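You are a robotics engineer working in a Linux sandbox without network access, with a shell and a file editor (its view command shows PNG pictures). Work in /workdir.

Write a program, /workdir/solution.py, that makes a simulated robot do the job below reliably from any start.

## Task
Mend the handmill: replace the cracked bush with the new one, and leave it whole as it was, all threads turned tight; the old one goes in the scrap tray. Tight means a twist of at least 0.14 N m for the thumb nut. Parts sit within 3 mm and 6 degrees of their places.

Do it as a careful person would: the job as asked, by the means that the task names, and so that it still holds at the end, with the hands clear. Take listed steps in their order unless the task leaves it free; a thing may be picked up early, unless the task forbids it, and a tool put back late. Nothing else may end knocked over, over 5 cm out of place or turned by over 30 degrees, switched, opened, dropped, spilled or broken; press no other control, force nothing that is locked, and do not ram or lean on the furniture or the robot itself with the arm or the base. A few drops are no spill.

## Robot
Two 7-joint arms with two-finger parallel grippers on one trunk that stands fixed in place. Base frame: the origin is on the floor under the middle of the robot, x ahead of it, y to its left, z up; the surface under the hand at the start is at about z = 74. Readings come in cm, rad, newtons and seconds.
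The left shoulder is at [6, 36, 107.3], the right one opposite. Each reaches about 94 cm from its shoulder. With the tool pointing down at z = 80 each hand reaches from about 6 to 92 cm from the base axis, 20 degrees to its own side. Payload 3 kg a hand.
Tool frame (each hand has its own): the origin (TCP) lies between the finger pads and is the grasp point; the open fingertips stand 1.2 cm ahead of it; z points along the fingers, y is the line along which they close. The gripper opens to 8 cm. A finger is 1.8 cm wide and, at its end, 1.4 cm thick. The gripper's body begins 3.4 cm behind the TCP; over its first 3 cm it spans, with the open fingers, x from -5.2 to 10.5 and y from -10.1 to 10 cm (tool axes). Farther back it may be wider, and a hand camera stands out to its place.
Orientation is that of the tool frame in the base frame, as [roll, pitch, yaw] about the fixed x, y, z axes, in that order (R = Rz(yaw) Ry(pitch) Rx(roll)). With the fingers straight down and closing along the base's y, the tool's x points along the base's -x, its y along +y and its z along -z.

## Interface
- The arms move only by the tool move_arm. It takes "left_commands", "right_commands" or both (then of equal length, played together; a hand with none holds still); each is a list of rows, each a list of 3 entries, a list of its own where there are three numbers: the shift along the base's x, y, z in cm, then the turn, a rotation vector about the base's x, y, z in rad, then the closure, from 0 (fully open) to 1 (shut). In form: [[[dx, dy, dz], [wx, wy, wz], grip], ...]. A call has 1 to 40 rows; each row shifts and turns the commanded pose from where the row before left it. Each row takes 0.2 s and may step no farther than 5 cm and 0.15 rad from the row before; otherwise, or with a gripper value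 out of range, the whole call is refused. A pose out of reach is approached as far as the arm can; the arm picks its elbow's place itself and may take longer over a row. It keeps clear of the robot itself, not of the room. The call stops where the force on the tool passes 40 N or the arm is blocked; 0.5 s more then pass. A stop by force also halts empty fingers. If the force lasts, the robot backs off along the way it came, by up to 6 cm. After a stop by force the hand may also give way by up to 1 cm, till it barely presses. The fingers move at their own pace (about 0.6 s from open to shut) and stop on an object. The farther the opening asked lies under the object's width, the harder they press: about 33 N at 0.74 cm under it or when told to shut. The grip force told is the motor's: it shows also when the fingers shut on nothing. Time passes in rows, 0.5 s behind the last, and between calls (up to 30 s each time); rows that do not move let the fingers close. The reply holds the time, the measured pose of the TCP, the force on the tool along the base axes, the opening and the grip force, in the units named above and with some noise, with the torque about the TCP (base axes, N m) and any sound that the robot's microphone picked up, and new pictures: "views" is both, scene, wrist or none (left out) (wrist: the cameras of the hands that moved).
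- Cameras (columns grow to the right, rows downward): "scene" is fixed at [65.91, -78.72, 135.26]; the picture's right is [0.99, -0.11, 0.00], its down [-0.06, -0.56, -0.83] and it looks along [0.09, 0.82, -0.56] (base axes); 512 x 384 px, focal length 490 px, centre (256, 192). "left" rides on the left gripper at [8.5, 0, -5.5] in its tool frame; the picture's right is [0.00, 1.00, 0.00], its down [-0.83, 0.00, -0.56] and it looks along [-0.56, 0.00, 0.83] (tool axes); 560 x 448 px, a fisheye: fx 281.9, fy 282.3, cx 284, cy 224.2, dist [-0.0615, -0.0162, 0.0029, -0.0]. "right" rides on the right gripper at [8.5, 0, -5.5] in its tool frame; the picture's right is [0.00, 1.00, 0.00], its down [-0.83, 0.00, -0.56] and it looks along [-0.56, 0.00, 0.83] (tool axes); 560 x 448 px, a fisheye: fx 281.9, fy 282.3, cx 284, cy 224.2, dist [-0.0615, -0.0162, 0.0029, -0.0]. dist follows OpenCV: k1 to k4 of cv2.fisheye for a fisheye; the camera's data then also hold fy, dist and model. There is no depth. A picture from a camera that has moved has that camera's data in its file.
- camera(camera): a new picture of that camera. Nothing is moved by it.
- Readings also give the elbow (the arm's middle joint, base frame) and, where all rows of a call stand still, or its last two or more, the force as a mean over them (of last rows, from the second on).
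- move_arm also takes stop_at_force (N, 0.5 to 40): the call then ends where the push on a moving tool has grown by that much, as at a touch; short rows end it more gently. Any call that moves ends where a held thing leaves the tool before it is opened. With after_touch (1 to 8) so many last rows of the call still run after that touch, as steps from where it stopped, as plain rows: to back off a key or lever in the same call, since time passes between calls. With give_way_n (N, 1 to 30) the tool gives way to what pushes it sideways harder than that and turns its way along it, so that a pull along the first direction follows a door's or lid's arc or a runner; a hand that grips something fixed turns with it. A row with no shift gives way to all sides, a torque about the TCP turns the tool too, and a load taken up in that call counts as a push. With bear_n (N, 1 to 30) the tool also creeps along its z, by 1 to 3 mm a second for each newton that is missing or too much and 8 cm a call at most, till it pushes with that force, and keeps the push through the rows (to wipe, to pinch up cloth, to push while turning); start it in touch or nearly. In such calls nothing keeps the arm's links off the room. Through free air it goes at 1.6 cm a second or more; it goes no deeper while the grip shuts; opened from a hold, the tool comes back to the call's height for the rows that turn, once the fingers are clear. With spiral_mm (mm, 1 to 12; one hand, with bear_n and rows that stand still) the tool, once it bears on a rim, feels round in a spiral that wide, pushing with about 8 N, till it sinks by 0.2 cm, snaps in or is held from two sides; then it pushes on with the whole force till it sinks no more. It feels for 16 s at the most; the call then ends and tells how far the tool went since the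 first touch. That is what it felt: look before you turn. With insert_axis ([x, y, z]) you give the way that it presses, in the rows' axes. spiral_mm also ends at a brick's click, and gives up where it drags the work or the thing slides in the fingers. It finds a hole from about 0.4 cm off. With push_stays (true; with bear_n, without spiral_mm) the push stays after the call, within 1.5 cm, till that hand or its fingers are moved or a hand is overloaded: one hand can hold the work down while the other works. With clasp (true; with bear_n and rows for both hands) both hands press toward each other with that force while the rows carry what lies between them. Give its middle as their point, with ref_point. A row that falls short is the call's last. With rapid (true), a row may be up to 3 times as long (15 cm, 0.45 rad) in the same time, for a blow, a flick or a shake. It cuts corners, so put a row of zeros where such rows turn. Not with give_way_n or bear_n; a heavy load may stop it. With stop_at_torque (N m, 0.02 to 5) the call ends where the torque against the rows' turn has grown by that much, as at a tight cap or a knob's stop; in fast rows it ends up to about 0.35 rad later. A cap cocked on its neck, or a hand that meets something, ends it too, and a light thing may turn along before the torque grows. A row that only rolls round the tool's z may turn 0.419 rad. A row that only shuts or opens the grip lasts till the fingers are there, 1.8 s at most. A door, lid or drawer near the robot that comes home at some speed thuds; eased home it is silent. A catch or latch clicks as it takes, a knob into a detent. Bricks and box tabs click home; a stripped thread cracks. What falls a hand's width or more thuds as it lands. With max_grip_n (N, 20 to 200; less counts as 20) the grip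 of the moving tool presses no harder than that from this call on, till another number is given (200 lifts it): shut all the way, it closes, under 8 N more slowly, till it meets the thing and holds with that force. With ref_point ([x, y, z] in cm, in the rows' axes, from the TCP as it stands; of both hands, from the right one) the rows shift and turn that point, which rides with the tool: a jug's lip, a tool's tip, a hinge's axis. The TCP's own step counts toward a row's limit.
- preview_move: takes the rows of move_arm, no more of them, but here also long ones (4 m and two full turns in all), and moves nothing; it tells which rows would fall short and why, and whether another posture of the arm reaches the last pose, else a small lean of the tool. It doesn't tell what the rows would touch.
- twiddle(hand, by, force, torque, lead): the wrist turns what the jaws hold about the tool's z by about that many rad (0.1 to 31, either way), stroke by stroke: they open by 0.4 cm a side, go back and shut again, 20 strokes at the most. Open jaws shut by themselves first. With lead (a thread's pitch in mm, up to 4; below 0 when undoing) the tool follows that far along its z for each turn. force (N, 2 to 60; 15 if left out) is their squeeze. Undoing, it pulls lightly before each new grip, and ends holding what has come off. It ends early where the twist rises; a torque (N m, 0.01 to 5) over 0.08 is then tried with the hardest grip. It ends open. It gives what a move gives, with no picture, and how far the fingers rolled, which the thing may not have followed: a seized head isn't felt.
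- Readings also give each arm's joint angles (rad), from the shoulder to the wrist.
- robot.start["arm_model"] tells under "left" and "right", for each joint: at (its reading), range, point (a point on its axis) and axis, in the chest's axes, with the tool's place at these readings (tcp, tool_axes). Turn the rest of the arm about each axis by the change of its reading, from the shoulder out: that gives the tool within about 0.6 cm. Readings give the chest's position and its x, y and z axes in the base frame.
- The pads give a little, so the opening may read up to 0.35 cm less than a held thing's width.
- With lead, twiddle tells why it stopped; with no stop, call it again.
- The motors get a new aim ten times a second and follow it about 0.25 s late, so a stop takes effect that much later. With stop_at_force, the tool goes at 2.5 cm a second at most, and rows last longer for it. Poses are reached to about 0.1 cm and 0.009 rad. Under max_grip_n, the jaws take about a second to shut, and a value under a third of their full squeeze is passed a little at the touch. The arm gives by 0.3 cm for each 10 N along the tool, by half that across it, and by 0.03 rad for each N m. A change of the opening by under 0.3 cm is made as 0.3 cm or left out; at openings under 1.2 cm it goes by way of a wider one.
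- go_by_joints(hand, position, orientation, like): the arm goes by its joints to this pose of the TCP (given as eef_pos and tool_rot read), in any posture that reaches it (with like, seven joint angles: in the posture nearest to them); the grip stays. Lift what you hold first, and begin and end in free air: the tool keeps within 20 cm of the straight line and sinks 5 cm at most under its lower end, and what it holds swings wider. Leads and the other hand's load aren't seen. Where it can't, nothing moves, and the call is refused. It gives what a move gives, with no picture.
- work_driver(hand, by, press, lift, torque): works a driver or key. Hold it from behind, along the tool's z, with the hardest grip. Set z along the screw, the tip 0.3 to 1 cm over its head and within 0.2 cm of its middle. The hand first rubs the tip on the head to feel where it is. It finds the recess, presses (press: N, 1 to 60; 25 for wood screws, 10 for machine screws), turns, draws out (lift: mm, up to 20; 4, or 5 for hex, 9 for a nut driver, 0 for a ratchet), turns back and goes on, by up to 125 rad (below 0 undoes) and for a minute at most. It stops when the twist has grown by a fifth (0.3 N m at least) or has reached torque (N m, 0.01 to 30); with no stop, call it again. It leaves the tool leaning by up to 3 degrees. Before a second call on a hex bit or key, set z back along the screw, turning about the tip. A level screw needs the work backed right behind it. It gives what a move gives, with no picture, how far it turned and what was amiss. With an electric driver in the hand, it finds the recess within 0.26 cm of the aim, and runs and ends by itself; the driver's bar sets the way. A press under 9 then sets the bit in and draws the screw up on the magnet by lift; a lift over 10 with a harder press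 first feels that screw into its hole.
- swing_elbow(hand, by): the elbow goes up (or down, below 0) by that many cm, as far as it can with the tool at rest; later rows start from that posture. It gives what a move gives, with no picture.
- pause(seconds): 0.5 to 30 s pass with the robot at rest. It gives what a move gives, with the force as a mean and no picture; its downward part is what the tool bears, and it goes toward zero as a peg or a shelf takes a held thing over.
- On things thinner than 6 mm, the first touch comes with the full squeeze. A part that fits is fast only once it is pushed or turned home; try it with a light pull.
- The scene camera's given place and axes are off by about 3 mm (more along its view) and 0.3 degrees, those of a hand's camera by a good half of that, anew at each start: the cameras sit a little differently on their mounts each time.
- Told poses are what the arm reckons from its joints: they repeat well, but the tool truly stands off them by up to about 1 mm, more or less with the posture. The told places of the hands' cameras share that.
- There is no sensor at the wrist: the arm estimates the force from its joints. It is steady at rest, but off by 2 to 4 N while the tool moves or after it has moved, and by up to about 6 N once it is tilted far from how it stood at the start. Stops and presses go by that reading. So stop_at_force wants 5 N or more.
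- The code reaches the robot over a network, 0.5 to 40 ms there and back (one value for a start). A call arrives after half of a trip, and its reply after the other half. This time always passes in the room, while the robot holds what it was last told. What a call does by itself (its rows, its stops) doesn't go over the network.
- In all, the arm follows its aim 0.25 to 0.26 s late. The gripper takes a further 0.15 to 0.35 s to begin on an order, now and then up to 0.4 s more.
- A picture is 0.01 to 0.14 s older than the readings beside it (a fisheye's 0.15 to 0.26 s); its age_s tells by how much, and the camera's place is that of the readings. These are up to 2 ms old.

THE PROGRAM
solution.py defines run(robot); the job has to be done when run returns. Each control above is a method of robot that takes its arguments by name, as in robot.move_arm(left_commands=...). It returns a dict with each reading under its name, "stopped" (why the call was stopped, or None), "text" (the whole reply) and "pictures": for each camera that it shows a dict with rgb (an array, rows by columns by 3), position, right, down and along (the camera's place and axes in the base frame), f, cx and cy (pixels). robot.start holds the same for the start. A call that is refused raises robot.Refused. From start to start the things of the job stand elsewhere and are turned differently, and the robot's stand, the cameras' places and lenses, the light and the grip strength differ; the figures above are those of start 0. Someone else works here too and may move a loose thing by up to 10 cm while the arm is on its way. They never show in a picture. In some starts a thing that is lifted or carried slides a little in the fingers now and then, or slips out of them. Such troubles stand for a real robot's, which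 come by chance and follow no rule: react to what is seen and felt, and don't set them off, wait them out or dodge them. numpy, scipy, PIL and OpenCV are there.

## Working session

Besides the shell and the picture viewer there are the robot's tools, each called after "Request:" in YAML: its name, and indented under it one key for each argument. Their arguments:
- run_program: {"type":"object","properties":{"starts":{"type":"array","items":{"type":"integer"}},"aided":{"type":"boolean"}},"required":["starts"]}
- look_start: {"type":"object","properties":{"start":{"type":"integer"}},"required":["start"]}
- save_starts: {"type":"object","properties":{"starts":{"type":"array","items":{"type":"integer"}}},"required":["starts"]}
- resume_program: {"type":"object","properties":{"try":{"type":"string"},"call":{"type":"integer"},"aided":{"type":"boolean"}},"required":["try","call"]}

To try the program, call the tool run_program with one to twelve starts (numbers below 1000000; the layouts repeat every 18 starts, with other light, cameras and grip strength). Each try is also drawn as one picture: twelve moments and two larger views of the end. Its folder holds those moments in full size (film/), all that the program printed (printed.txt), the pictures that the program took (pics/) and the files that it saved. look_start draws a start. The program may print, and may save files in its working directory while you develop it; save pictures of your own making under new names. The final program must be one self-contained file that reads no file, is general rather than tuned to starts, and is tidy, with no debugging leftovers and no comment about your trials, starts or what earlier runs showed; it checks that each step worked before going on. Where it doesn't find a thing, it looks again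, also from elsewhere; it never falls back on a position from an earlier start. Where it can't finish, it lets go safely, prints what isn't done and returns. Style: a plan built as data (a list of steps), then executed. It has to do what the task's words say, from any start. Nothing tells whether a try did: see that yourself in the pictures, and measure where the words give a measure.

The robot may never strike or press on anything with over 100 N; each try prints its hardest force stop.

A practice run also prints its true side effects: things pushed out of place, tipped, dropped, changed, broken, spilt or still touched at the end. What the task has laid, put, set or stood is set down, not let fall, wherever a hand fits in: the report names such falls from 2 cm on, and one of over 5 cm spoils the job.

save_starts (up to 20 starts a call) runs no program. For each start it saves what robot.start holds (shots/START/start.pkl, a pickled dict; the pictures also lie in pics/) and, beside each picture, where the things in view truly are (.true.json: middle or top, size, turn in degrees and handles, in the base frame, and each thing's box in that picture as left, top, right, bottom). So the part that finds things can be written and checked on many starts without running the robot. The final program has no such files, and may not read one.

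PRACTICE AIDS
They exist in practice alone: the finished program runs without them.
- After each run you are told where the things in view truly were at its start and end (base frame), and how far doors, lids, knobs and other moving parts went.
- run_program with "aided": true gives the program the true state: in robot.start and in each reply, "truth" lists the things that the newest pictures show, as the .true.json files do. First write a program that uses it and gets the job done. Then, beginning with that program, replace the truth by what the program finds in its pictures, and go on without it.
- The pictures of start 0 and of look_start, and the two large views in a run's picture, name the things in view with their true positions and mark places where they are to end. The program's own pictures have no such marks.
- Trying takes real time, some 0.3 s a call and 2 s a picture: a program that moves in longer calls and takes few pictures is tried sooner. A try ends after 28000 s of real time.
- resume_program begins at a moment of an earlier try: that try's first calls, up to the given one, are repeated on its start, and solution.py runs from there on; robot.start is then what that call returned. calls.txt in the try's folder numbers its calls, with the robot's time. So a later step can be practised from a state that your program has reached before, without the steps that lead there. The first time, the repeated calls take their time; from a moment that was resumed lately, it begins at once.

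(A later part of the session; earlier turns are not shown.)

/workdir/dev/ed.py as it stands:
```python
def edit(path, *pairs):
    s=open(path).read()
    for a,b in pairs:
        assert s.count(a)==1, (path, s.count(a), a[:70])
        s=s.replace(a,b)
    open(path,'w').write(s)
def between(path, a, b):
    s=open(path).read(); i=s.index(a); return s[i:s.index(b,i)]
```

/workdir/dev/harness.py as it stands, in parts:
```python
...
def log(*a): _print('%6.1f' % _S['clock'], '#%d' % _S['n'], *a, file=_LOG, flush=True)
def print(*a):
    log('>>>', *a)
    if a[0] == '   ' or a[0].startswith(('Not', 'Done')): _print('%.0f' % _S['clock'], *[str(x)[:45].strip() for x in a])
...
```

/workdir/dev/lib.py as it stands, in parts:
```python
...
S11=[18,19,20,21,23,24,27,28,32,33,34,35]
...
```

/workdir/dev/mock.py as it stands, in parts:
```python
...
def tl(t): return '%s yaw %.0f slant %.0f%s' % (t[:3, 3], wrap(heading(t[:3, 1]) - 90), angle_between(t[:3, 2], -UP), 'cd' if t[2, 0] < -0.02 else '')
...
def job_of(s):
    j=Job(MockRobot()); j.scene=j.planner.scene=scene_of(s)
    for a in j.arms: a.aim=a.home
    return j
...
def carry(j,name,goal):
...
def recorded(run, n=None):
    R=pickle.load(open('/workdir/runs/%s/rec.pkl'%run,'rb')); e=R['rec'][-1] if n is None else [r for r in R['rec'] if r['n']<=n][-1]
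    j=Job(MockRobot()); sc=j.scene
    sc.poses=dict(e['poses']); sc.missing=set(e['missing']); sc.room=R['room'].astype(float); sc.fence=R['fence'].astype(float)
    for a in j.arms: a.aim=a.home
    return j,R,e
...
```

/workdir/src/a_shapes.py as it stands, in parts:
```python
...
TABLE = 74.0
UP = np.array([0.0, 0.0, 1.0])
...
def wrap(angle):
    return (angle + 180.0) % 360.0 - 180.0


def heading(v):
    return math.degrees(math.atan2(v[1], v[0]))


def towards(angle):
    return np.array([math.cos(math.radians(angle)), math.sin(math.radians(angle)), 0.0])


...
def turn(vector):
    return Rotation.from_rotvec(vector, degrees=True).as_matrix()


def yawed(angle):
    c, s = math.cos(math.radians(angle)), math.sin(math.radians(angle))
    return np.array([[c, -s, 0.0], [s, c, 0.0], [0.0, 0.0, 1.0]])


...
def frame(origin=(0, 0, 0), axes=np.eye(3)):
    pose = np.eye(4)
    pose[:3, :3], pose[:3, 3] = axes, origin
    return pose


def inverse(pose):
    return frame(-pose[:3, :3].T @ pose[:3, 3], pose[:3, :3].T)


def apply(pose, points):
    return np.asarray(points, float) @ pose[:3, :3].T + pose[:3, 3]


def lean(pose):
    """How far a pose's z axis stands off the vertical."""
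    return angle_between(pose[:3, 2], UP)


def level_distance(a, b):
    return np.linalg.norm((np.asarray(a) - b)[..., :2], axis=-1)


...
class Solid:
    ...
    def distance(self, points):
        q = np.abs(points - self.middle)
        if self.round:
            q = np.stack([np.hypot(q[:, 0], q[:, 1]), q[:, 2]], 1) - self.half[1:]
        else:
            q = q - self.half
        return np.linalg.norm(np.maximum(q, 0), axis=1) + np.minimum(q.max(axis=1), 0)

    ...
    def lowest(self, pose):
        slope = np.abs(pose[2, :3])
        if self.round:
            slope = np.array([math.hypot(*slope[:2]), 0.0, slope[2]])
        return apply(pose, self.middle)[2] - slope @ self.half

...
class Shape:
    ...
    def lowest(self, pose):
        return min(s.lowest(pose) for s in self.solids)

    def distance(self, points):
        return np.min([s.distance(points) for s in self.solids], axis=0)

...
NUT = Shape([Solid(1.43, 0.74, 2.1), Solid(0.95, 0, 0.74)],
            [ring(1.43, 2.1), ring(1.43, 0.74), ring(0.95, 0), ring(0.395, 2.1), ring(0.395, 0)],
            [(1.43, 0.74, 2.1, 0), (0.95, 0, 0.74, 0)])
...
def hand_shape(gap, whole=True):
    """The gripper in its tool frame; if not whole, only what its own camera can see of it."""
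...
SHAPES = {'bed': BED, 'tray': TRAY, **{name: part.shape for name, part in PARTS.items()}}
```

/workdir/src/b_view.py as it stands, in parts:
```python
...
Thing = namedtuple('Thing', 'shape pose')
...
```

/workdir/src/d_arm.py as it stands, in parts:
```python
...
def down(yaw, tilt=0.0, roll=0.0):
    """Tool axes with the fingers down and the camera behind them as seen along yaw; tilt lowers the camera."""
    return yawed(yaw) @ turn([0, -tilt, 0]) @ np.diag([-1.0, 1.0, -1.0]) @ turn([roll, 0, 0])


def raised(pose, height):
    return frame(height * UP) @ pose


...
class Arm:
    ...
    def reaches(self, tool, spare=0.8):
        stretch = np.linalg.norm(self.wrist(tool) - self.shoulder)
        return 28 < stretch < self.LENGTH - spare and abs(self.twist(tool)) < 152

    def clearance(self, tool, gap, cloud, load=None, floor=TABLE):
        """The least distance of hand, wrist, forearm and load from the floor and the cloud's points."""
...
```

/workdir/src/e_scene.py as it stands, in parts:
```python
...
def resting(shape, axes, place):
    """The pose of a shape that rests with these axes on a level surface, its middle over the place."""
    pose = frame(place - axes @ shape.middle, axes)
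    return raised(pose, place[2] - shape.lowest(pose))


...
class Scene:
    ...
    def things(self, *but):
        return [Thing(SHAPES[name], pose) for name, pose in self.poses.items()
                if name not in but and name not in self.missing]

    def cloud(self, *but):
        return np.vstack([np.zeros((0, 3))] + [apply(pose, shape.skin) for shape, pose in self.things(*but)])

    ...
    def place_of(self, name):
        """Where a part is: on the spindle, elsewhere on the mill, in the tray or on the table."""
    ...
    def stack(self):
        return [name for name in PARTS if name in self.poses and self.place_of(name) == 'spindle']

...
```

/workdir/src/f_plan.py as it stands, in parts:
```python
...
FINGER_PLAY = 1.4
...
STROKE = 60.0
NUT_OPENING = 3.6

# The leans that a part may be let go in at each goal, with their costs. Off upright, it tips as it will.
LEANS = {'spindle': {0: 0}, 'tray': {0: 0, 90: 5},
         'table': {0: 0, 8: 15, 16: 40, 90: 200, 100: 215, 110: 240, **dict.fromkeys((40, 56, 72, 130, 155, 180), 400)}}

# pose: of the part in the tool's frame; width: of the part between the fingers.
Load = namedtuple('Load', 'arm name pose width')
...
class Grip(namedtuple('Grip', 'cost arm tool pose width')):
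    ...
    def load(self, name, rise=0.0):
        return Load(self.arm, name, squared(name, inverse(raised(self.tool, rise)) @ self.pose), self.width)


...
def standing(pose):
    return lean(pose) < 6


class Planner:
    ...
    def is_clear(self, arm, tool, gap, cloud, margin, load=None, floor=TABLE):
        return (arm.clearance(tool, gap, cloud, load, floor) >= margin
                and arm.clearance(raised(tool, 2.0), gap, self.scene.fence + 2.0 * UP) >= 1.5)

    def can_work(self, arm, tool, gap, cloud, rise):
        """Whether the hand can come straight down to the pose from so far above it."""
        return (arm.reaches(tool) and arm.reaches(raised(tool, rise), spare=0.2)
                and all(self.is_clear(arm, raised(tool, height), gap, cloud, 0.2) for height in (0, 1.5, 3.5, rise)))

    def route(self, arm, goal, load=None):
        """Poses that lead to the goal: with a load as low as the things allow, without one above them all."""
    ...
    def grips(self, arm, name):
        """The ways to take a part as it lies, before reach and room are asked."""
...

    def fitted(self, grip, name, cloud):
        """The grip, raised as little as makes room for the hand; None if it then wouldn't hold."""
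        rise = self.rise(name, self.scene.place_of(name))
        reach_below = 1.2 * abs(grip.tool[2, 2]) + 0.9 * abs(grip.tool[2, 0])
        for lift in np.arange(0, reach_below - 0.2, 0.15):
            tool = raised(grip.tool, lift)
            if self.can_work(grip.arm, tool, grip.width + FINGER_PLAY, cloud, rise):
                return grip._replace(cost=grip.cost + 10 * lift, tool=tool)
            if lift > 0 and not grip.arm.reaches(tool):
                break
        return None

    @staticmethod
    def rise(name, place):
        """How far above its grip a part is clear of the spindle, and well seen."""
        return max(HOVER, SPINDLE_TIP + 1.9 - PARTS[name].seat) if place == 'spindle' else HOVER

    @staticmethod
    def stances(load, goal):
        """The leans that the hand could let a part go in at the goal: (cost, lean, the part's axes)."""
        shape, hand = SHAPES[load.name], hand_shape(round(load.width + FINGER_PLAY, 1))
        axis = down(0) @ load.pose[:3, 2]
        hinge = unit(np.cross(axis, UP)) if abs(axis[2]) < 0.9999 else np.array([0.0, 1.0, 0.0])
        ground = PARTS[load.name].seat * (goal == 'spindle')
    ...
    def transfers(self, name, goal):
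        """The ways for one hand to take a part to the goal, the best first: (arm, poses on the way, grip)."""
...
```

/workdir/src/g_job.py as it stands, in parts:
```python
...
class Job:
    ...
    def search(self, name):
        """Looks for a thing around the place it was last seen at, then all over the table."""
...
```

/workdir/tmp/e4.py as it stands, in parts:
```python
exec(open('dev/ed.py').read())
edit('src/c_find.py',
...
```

View /workdir/tmp/a.png

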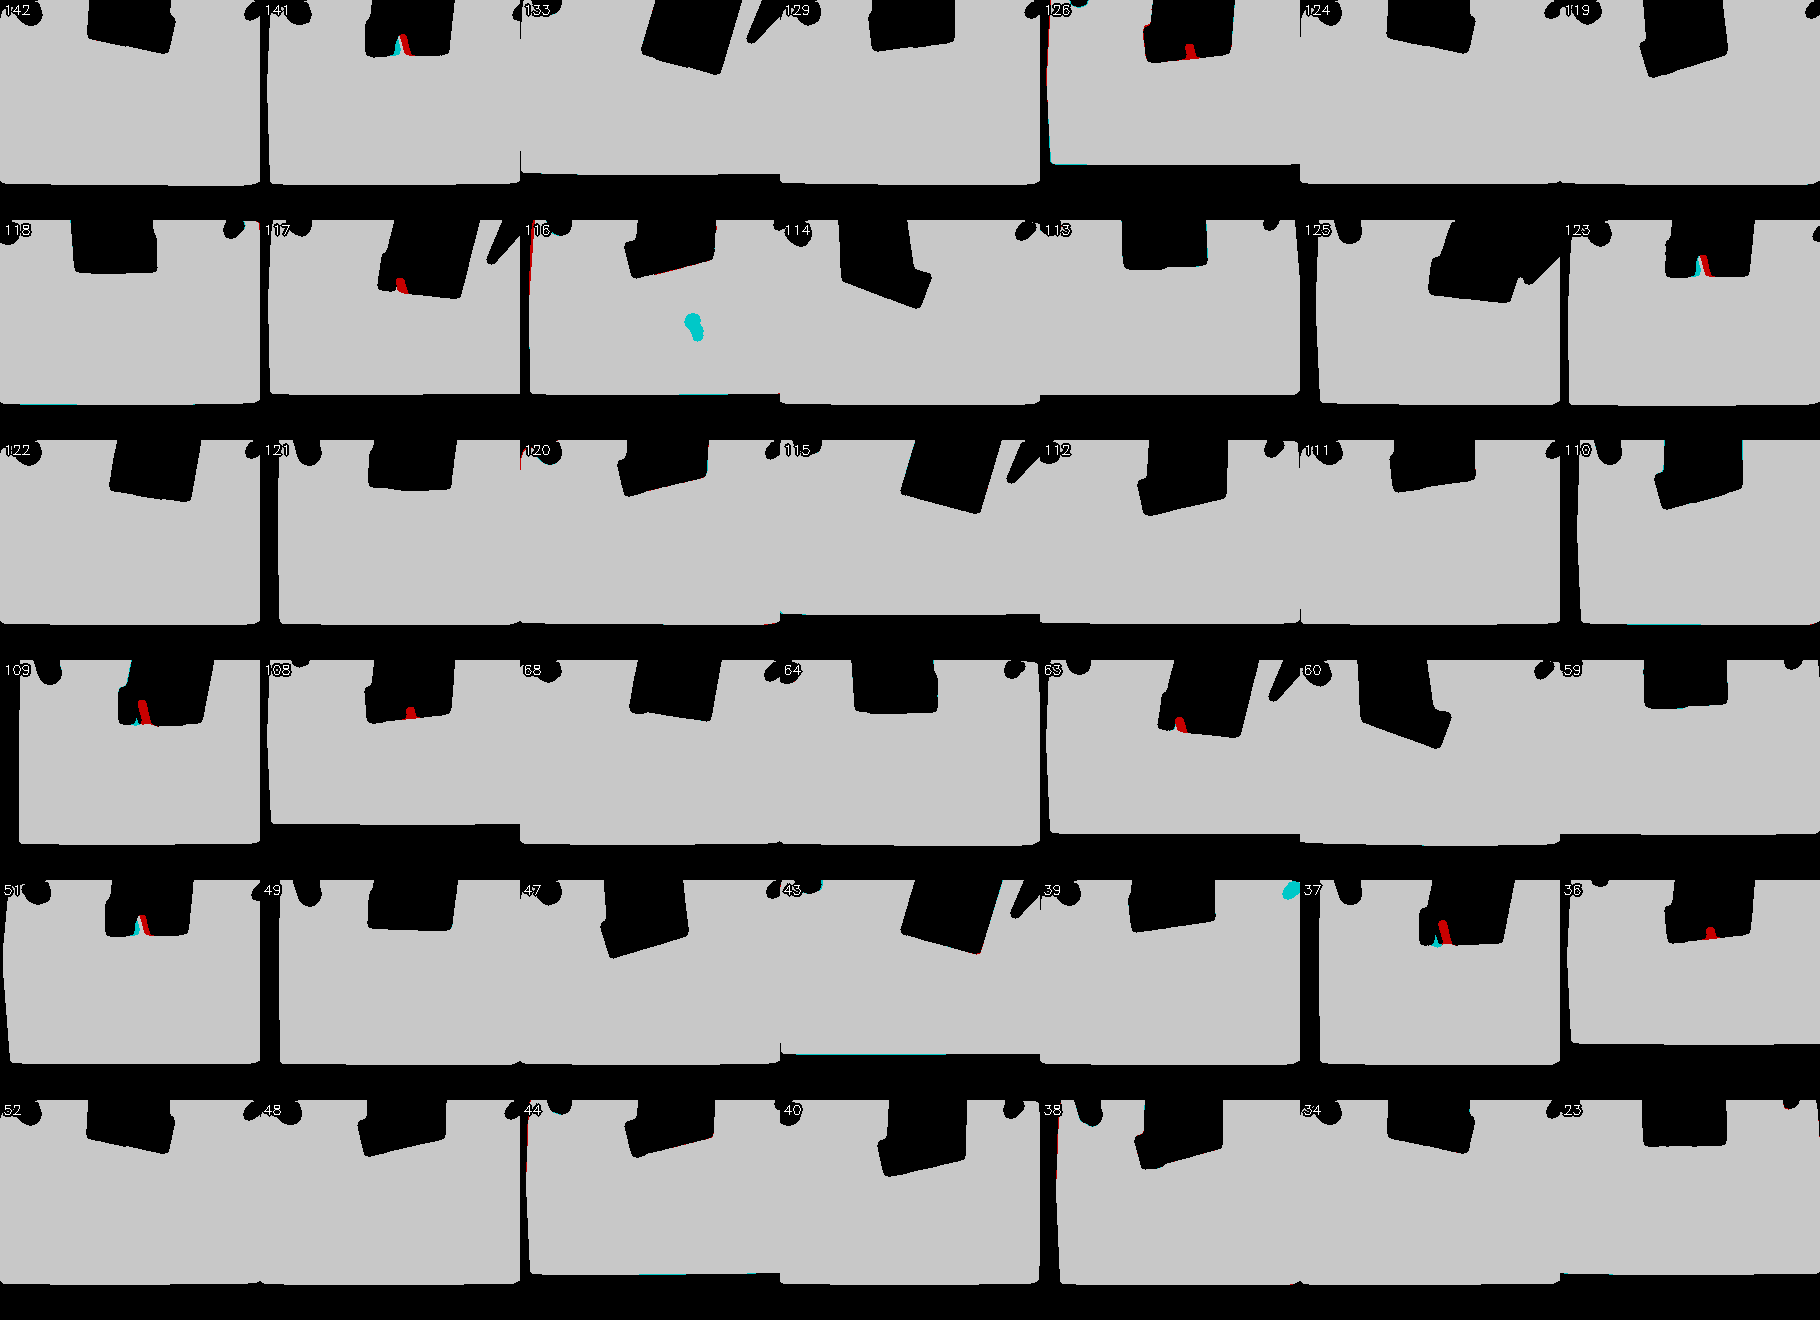

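```bash
cd /workdir && cat > tmp/p5.py <<'E'
exec(open('/workdir/dev/mock.py').read())
import io,contextlib,collections,multiprocessing as mp
from scipy.optimize import minimize
BEDFULL=None
def bed_dist(p):
    "signed distance to the true bed (axisymmetric), p in bed frame"
    r=np.hypot(p[:,0],p[:,1]); z=p[:,2]
    def box(r0,r1,z0,z1):
        q=np.stack([np.maximum(r0-r,r-r1),np.maximum(z0-z,z-z1)],1); return np.linalg.norm(np.maximum(q,0),axis=1)+np.minimum(q.max(1),0)
    return np.min([box(-9,9,-5,3.6),box(8.05,8.98,0,4.6),box(-9,5.9,0,5.0),box(-1,.4,0,11.2),z],0)
def case(seed):
    rng=np.random.default_rng(seed); kind=KINDS[seed%len(KINDS)]
    s=rng.choice(S11); j=job_of(s); sc,pl=j.scene,j.planner
    min(j.arms, key=lambda arm: level_distance(arm.shoulder, sc.poses['bed'][:3, 3])).calibrated=True
    what,where=kind.split('-')
    if what=='bush':
        with contextlib.redirect_stdout(io.StringIO()):
            for n,g in [('thumb nut','table'),('runner','table')]: carry(j,n,g)
        sc.poses['cracked bush']=frame(apply(sc.poses['tray'],[0,0,.4])); name='new bush'
    else: name='thumb nut'
    sh=SHAPES[name]; bed=sc.poses['bed'][:3,3]
    others=[t for t in sc.things(name,'bed')]
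    def clear(pose):
        p=apply(pose,sh.skin); return min([bed_dist(p-bed).min()]+[o.shape.distance(apply(inverse(o.pose),p)).min() for o in others])
    for _ in range(200):
        a=rng.uniform(0,360)
        if where=='wall':
            slant=rng.choice([0,56,90,90,180] if what=='nut' else [0,90,90]); ax=yawed(rng.uniform(0,360))@turn([0,slant,0])
            gap=rng.choice([0,0,.5,1.5])
            for r in np.arange(9.5,14,.05):
                pose=resting(sh,ax,bed+r*towards(a))
                if bed_dist(apply(raised(pose,.3),sh.skin)-bed).min()>gap*0+0.0: break
            pose=frame(gap*towards(a))@pose
            if clear(raised(pose,.05))>-0.05: break
        else:
            r={'trough':7.0,'top':rng.uniform(2,5)}[where]
            if where=='trough':
                slant,yaw=[(90,a),(90,a+180),(40,a),(40,a+180),(140,a),(140,a+180),(90,a+90),(20,a),(160,a)][rng.integers(9)] if what=='nut' else [(90,a+90),(90,a+90),(90,a+90),(51,a),(51,a+180),(15,a+180),(75,a+90)][rng.integers(7)]
            else: slant,yaw=rng.choice([0,90,180] if what=='nut' else [0,90]),rng.uniform(0,360)
            ax=yawed(yaw)@turn([0,slant,0]); best=None
            for dr in np.arange(-.6,.61,.15):
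                pose=resting(sh,ax,bed+(r+dr)*towards(a)+13*UP)
                for _ in range(60):
                    d=clear(pose)
                    if d<0.02: break
                    pose=raised(pose,-d)
                if best is None or pose[2,3]<best[2,3]: best=pose
            pose=best
            if sh.lowest(pose)<TABLE+9.4: break
    sc.poses[name]=pose
    t=time.time(); g=next(pl.transfers(name,'table'),None); t=time.time()-t
    return kind,seed,s,g is not None,t,'az %.0f lean %.0f axis %.0f mid %s'%(wrap(a),lean(pose),wrap(heading(pose[:3,2])-a),apply(pose,sh.middle).round(1)),g and '%s %s cost %.0f'%(g[0].side,tl(g[2].tool),g[2].cost)
KINDS=['nut-wall','nut-trough','bush-wall','bush-trough','nut-top','bush-top']
if __name__=='__main__':
    seeds=range(int(sys.argv[1]),int(sys.argv[2])) if sys.argv[1]!='l' else [int(x) for x in sys.argv[2:]]
    with mp.Pool(2) as P: res=P.map(case,seeds,1)
    for k in KINDS:
        r=[x for x in res if x[0]==k]
        if not r: continue
        print(k,'%d/%d'%(sum(x[3] for x in r),len(r)),'t med %.1f max %.1f'%(np.median([x[4] for x in r]),max(x[4] for x in r)))
        for x in r:
            if not x[3] or sys.argv[1]=='l': print('    ',x[1],x[2],x[5],x[6])
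E
export OMP_NUM_THREADS=1 OPENBLAS_NUM_THREADS=1; time timeout 570 python3 tmp/p5.py 0 96
```

```text
nut-wall 12/16 t med 21.3 max 56.3
     12 28 az -19 lean 56 axis 87 mid [77.7 -3.8 75.6] None
     42 19 az 158 lean 90 axis 151 mid [71.5 -8.1 75.4] None
     72 35 az 2 lean 180 axis 81 mid [ 78.8 -20.2  74.7] None
     78 32 az -31 lean 90 axis -143 mid [ 84.9 -14.1  75.4] None
nut-trough 10/16 t med 8.9 max 51.6
     1 24 az -18 lean 140 axis 0 mid [78.5 -2.4 79.2] None
     25 27 az 0 lean 90 axis 180 mid [ 82.3 -11.3  79.6] None
     31 27 az 24 lean 160 axis 0 mid [82.4 -8.2 79.1] None
     43 27 az 16 lean 140 axis 180 mid [82.5 -9.4 79.7] None
     67 33 az 46 lean 40 axis -180 mid [87.9 -7.1 79.7] None
     79 19 az 26 lean 160 axis 0 mid [87.7 -8.7 79.1] None
bush-wall 13/16 t med 5.4 max 16.3
     50 33 az -60 lean 90 axis -103 mid [ 88.2 -21.3  75.2] None
     80 34 az 7 lean 90 axis 7 mid [87.2 -2.7 75.2] None
     92 24 az 27 lean 90 axis 99 mid [80.5  4.7 75.2] None
bush-trough 16/16 t med 1.4 max 23.0
nut-top 16/16 t med 2.3 max 70.6
bush-top 16/16 t med 1.3 max 7.8
real	7m44.893s
user	15m16.362s
sys	0m0.540s
```

```bash
cd /workdir && cat > tmp/e5.py <<'E'
exec(open('dev/ed.py').read())
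edit('src/f_plan.py',
 ("""NUT_OPENING = 3.6
""", """NUT_OPENING = 3.6
ROOM = 0.2

# Shifts of the tool, in its own frame, with which its pads may still meet on a part.
PAD_SHIFTS = np.array([(x, 0, z) for x in np.arange(-1.5, 1.6, 0.25) for z in np.arange(-1.6, 0.5, 0.2)])
"""),
 ("self.is_clear(arm, raised(tool, height), gap, cloud, 0.2)", "self.is_clear(arm, raised(tool, height), gap, cloud, ROOM)"))
s=open('src/f_plan.py').read()
a=s.index("    def fitted(self"); b=s.index("    @staticmethod\n    def rise")
s=s[:a]+'''    def fitted(self, grip, name, cloud):
        """The grip, shifted as little as makes room for the hand; None if it then wouldn't hold."""
        tool, gap = grip.tool, grip.width + FINGER_PLAY
        hand, axis = hand_shape(round(gap, 1)), grip.pose[:3, 2] @ tool[:3, :3]
        slack = 0.0 if standing(grip.pose) else 0.2 * SHAPES[name].height
        pinched = np.multiply.outer([-slack, 0, slack], axis)[:, None] - PAD_SHIFTS
        holds = (np.abs(pinched[..., ::2] - [0, 0.25]) < [0.65, 0.76]).all(axis=2).any(axis=0)
        shifts = PAD_SHIFTS[holds & (hand.lowest(tool) + PAD_SHIFTS @ tool[2, :3] > TABLE + ROOM)]
        near = apply(inverse(tool), cloud)
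        near = near[np.abs(near[:, 0]) < 14]
        distances = hand.distance(near)
        for point in near[np.argsort(distances)[:60:6]]:
            shifts = shifts[hand.distance(point - shifts) > ROOM]
        near = near[distances < 2.5]
        costs = np.linalg.norm(shifts * [20, 0, 10], axis=1)
        roomy = (i for i in np.argsort(costs) if hand.distance(near - shifts[i]).min(initial=9) > ROOM)
        for i in itertools.islice(roomy, 3):
            shifted = tool @ frame(shifts[i])
            if self.can_work(grip.arm, shifted, gap, cloud, self.rise(name, self.scene.place_of(name))):
                return grip._replace(cost=grip.cost + costs[i], tool=shifted)
        return None

'''+s[b:]
s=s.replace("distances = hand.distance(near)","apart = hand.distance(near)").replace("np.argsort(distances)","np.argsort(apart)").replace("near[distances < 2.5]","near[apart < 2.5]")
open('src/f_plan.py','w').write(s)
E
cp -r src tmp/src_017; python3 tmp/e5.py; export OMP_NUM_THREADS=1 OPENBLAS_NUM_THREADS=1; time timeout 570 python3 tmp/p5.py l 12 42 72 78 1 25 31 43 67 79 50 80 92
```

```text
nut-wall 1/4 t med 2.9 max 10.2
     12 28 az -19 lean 56 axis 87 mid [77.7 -3.8 75.6] None
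     42 19 az 158 lean 90 axis 151 mid [71.5 -8.1 75.4] right [70.75 -7.14 76.2 ] yaw -51 slant 12cd cost 41
     72 35 az 2 lean 180 axis 81 mid [ 78.8 -20.2  74.7] None
     78 32 az -31 lean 90 axis -143 mid [ 84.9 -14.1  75.4] None
nut-trough 0/6 t med 2.1 max 8.8
     1 24 az -18 lean 140 axis 0 mid [78.5 -2.4 79.2] None
     25 27 az 0 lean 90 axis 180 mid [ 82.3 -11.3  79.6] None
     31 27 az 24 lean 160 axis 0 mid [82.4 -8.2 79.1] None
     43 27 az 16 lean 140 axis 180 mid [82.5 -9.4 79.7] None
     67 33 az 46 lean 40 axis -180 mid [87.9 -7.1 79.7] None
     79 19 az 26 lean 160 axis 0 mid [87.7 -8.7 79.1] None
bush-wall 0/3 t med 1.2 max 2.4
     50 33 az -60 lean 90 axis -103 mid [ 88.2 -21.3  75.2] None
     80 34 az 7 lean 90 axis 7 mid [87.2 -2.7 75.2] None
     92 24 az 27 lean 90 axis 99 mid [80.5  4.7 75.2] None
real	0m25.479s
user	0m45.975s
sys	0m0.471s
```

```bash
cd /workdir && cat > tmp/p6.py <<'E'
src=open('tmp/p5.py').read().split("if __name__")[0].replace("    t=time.time(); g=next","    return j,name\n    t=time.time(); g=next")
exec(src)
for seed in map(int,sys.argv[1:]):
    j,name=case(seed); sc,pl=j.scene,j.planner; cloud=sc.cloud(name)
    C=collections.Counter(); best=[]
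    for a in j.arms:
        for g in pl.grips(a,name):
            C['all']+=1
            if not a.reaches(g.tool): continue
            C['reach']+=1
            st=next(pl.stances(g.load(name,rise=.5),'table'),None)
            C['stance']+=bool(st)
            f=pl.fitted(g,name,cloud); C['fit']+=bool(f); C['both']+=bool(f and st)
            if C['reach']%3==0 or f: best.append((a.clearance(raised(g.tool,.6),g.width+FINGER_PLAY,cloud),bool(f),bool(st),a.side,tl(g.tool),g.width))
    print(seed,name,'bed',sc.poses['bed'][:2,3],'peg %.0f'%heading(sc.poses['runner'][:3,0]),dict(C))
    for b in sorted(best,reverse=True)[:3]: print('    ',b)
E
python3 tmp/p6.py 12 72 78 1 25 31 43 92 80
```

```text
12 thumb nut bed [67.8 -0.4] peg 31 {'all': 1900, 'reach': 703, 'stance': 703, 'fit': 0, 'both': 0}
     (np.float64(-0.2106473392621666), False, True, 'right', '[77.67 -3.83 75.58] yaw 160 slant 23cd', np.float64(2.1))
     (np.float64(-0.4211087322119498), False, True, 'right', '[77.67 -3.83 75.58] yaw 148 slant 2cd', 2.8)
     (np.float64(-0.8180634779495024), False, True, 'right', '[77.67 -3.83 75.58] yaw 157 slant 22', np.float64(2.1))
72 thumb nut bed [ 68.4 -20.6] peg 66 {'all': 6576, 'reach': 1761, 'stance': 1761, 'fit': 0, 'both': 0}
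     (np.float64(0.31910235738345705), False, True, 'right', '[ 78.84 -20.16  75.08] yaw -172 slant 12cd', 2.8)
     (np.float64(0.26988482664455354), False, True, 'right', '[ 78.84 -20.16  75.08] yaw 173 slant 12cd', 2.8)
     (np.float64(-0.27163176394064836), False, True, 'right', '[ 78.84 -20.16  75.08] yaw -157 slant 12cd', 2.8)
78 thumb nut bed [75.9 -8.8] peg 74 {'all': 2040, 'reach': 245, 'stance': 245, 'fit': 0, 'both': 0}
     (np.float64(-0.5905657512087714), False, True, 'right', '[ 84.86 -14.09  75.43] yaw -170 slant 25', 2.8)
     (np.float64(-0.7268977268674328), False, True, 'right', '[ 84.86 -14.09  75.43] yaw 12 slant 27cd', 2.8)
     (np.float64(-0.737094495716454), False, True, 'right', '[ 84.86 -14.09  75.43] yaw -172 slant 14', 2.8)
1 thumb nut bed [71.3 -0.1] peg 43 {'all': 1676, 'reach': 469, 'stance': 352, 'fit': 0, 'both': 0}
     (np.float64(-0.2698906381097004), False, True, 'right', '[78.53 -2.43 79.22] yaw 162 slant 2', 2.8)
     (np.float64(-0.5227245963269809), False, True, 'right', '[78.53 -2.43 79.22] yaw -178 slant 6', 2.8)
     (np.float64(-0.5620445206071094), False, True, 'right', '[78.53 -2.43 79.22] yaw 160 slant 25cd', 2.8)
25 thumb nut bed [ 75.6 -11.3] peg 39 {'all': 2040, 'reach': 330, 'stance': 330, 'fit': 0, 'both': 0}
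     (np.float64(-0.23229312960686777), False, True, 'right', '[ 82.3  -11.29  79.55] yaw -180 slant 24', 2.8)
     (np.float64(-0.2406311079334702), False, True, 'right', '[ 82.3  -11.29  79.55] yaw 0 slant 24', 2.8)
     (np.float64(-0.2991593429795927), False, True, 'right', '[ 82.3  -11.29  79.55] yaw -179 slant 13', 2.8)
31 thumb nut bed [ 75.6 -11.3] peg 39 {'all': 6324, 'reach': 1635, 'stance': 1635, 'fit': 0, 'both': 0}
     (np.float64(-0.5571572021962237), False, True, 'right', '[82.39 -8.23 79.54] yaw -168 slant 29', 2.8)
     (np.float64(-0.8781174975730437), False, True, 'right', '[82.39 -8.23 79.54] yaw 175 slant 34cd', 2.8)
     (np.float64(-0.9441936865077025), False, True, 'right', '[82.39 -8.23 79.54] yaw -154 slant 14', 2.8)
43 thumb nut bed [ 75.6 -11.3] peg 39 {'all': 1676, 'reach': 426, 'stance': 426, 'fit': 0, 'both': 0}
     (np.float64(-0.739502327890392), False, True, 'right', '[82.48 -9.36 79.67] yaw -163 slant 13', 2.8)
     (np.float64(-0.7757945140711229), False, True, 'right', '[82.48 -9.36 79.67] yaw -162 slant 25', 2.8)
     (np.float64(-1.4628583681340075), False, True, 'right', '[82.48 -9.36 79.67] yaw 20 slant 26cd', 2.8)
92 new bush bed [71.3 -0.1] peg 139 {'all': 2688, 'reach': 571, 'stance': 571, 'fit': 0, 'both': 0}
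     (np.float64(-0.14163271506983222), False, True, 'left', '[80.54  4.67 75.24] yaw -144 slant 12', np.float64(3.6))
     (np.float64(-0.14163271506983222), False, True, 'left', '[80.54  4.67 75.24] yaw -144 slant 12', np.float64(3.6))
     (np.float64(-0.42242221051558326), False, True, 'left', '[80.54  4.67 75.24] yaw -144 slant 16', np.float64(3.6))
80 new bush bed [76.4 -4. ] peg 94 {'all': 2688, 'reach': 64, 'stance': 64, 'fit': 0, 'both': 0}
     (np.float64(-1.5689906085964367), False, True, 'right', '[86.45 -2.92 75.24] yaw -160 slant 34', 2.4)
     (np.float64(-1.7234438821246094), False, True, 'right', '[86.45 -2.92 75.24] yaw -150 slant 49', 2.4)
     (np.float64(-2.0269971876024933), False, True, 'right', '[86.45 -2.92 75.24] yaw -147 slant 56', 2.4)
```

```bash
cd /workdir && grep -h -A1 'put_down' runs/01[67]*/log.txt | grep -v '^--' | paste - - | awk '{print $4,$5,$6,$7}' >/dev/null; python3 - <<'E'
import glob,re,collections
D=collections.defaultdict(list)
for f in sorted(glob.glob('/workdir/runs/01[67]*/log.txt')):
    L=open(f).read().split('\n')
    for i,l in enumerate(L):
        m=re.search(r'put_down ([a-z ]+) \[',l)
        if m:
            r=next(x for x in L[i:] if 'route' in x); D[m[1]].append(float(re.search(r'top ([\d.]+)',r)[1]))
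for k,v in D.items(): print(k,sorted(v))
E
cat > tmp/w6.py <<'E'
exec(open('/workdir/dev/mock.py').read())
j,R,e=recorded('017_start117',22); sc,pl=j.scene,j.planner; a=j.arms[1]
print(sc.poses.keys(), heading(sc.poses['runner'][:3,0]))
a.aim=frame([75.39,-11.17,87.5],down(38)); sc.poses.pop('thumb nut')
load=Load(a,'thumb nut',frame([0,0,1.55],np.diag([-1.,1,-1])),2.8)
for p in pl.route(a,frame([62,6.93,78.59],down(38)),load): print(tl(p), '%.2f'%a.clearance(p,2.8,sc.cloud(),Thing(NUT,load.pose)))
E
python3 tmp/w6.py
```

```text
thumb nut table [88.7, 89.7, 90.3, 90.3, 90.3, 90.3, 90.3, 90.3, 90.3, 90.4, 90.4, 90.4, 90.4, 90.4, 92.7, 92.7, 92.9, 93.0, 93.0, 93.0, 93.2, 93.5, 93.6]
runner table [95.5, 95.5, 95.5, 95.5, 95.5, 95.5, 95.5, 95.6, 95.6, 95.6, 95.6, 95.6, 95.6, 95.6, 95.6, 95.6, 95.6, 95.6, 95.6, 95.7, 95.7, 95.7]
cracked bush tray [90.3, 90.3, 90.3, 90.3, 90.3, 90.3, 90.3, 90.3, 90.3, 90.3, 90.3, 90.3, 90.3, 90.3, 90.4, 90.4, 90.4, 90.4, 90.5, 90.5, 90.5, 90.7]
new bush spindle [90.3, 90.3, 90.3, 90.3, 90.3, 90.3, 90.3, 90.4, 90.4, 90.4, 90.4, 90.4, 90.4, 90.4, 90.5, 90.5, 90.5, 90.5, 90.5, 90.6, 90.6, 90.6]
runner spindle [95.3, 95.4, 95.5, 95.5, 95.5, 95.5, 95.5, 95.5, 95.6, 95.6, 95.6, 95.6, 95.6, 95.6, 95.6, 95.6, 95.6, 95.7, 95.7, 95.7, 95.7, 95.7]
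thumb nut spindle [89.2, 89.2, 89.2, 89.2, 89.2, 89.2, 89.3, 89.3, 89.3, 89.3, 90.6, 92.0, 92.0, 92.1, 92.2, 92.3, 92.9, 92.9, 92.9, 92.9, 93.3, 93.5, 93.6]
runner middle [86.1, 86.2, 86.5]
dict_keys(['tray', 'bed', 'cracked bush', 'runner', 'thumb nut', 'new bush']) 38.8238621755118
[ 75.39 -11.17  88.9 ] yaw 38 slant 0 1.72
[ 75.39 -11.17  88.9 ] yaw 38 slant 0 1.72
[74.05 -9.36 88.71] yaw 38 slant 0 1.99
[72.71 -7.55 88.52] yaw 38 slant 0 2.00
[71.37 -5.74 88.33] yaw 38 slant 0 2.02
[70.03 -3.93 88.14] yaw 38 slant 0 1.83
[68.69 -2.12 87.95] yaw 38 slant 0 1.74
[67.36 -0.31 86.07] yaw 38 slant 0 2.57
[66.02  1.5  84.2 ] yaw 38 slant 0 3.95
[64.68  3.31 82.33] yaw 38 slant 0 3.34
[63.34  5.12 80.46] yaw 38 slant 0 4.48
[62.    6.93 78.59] yaw 38 slant 0 3.04
[62.    6.93 78.59] yaw 38 slant 0 3.04
[62.    6.93 78.59] yaw 38 slant 0 3.04
```

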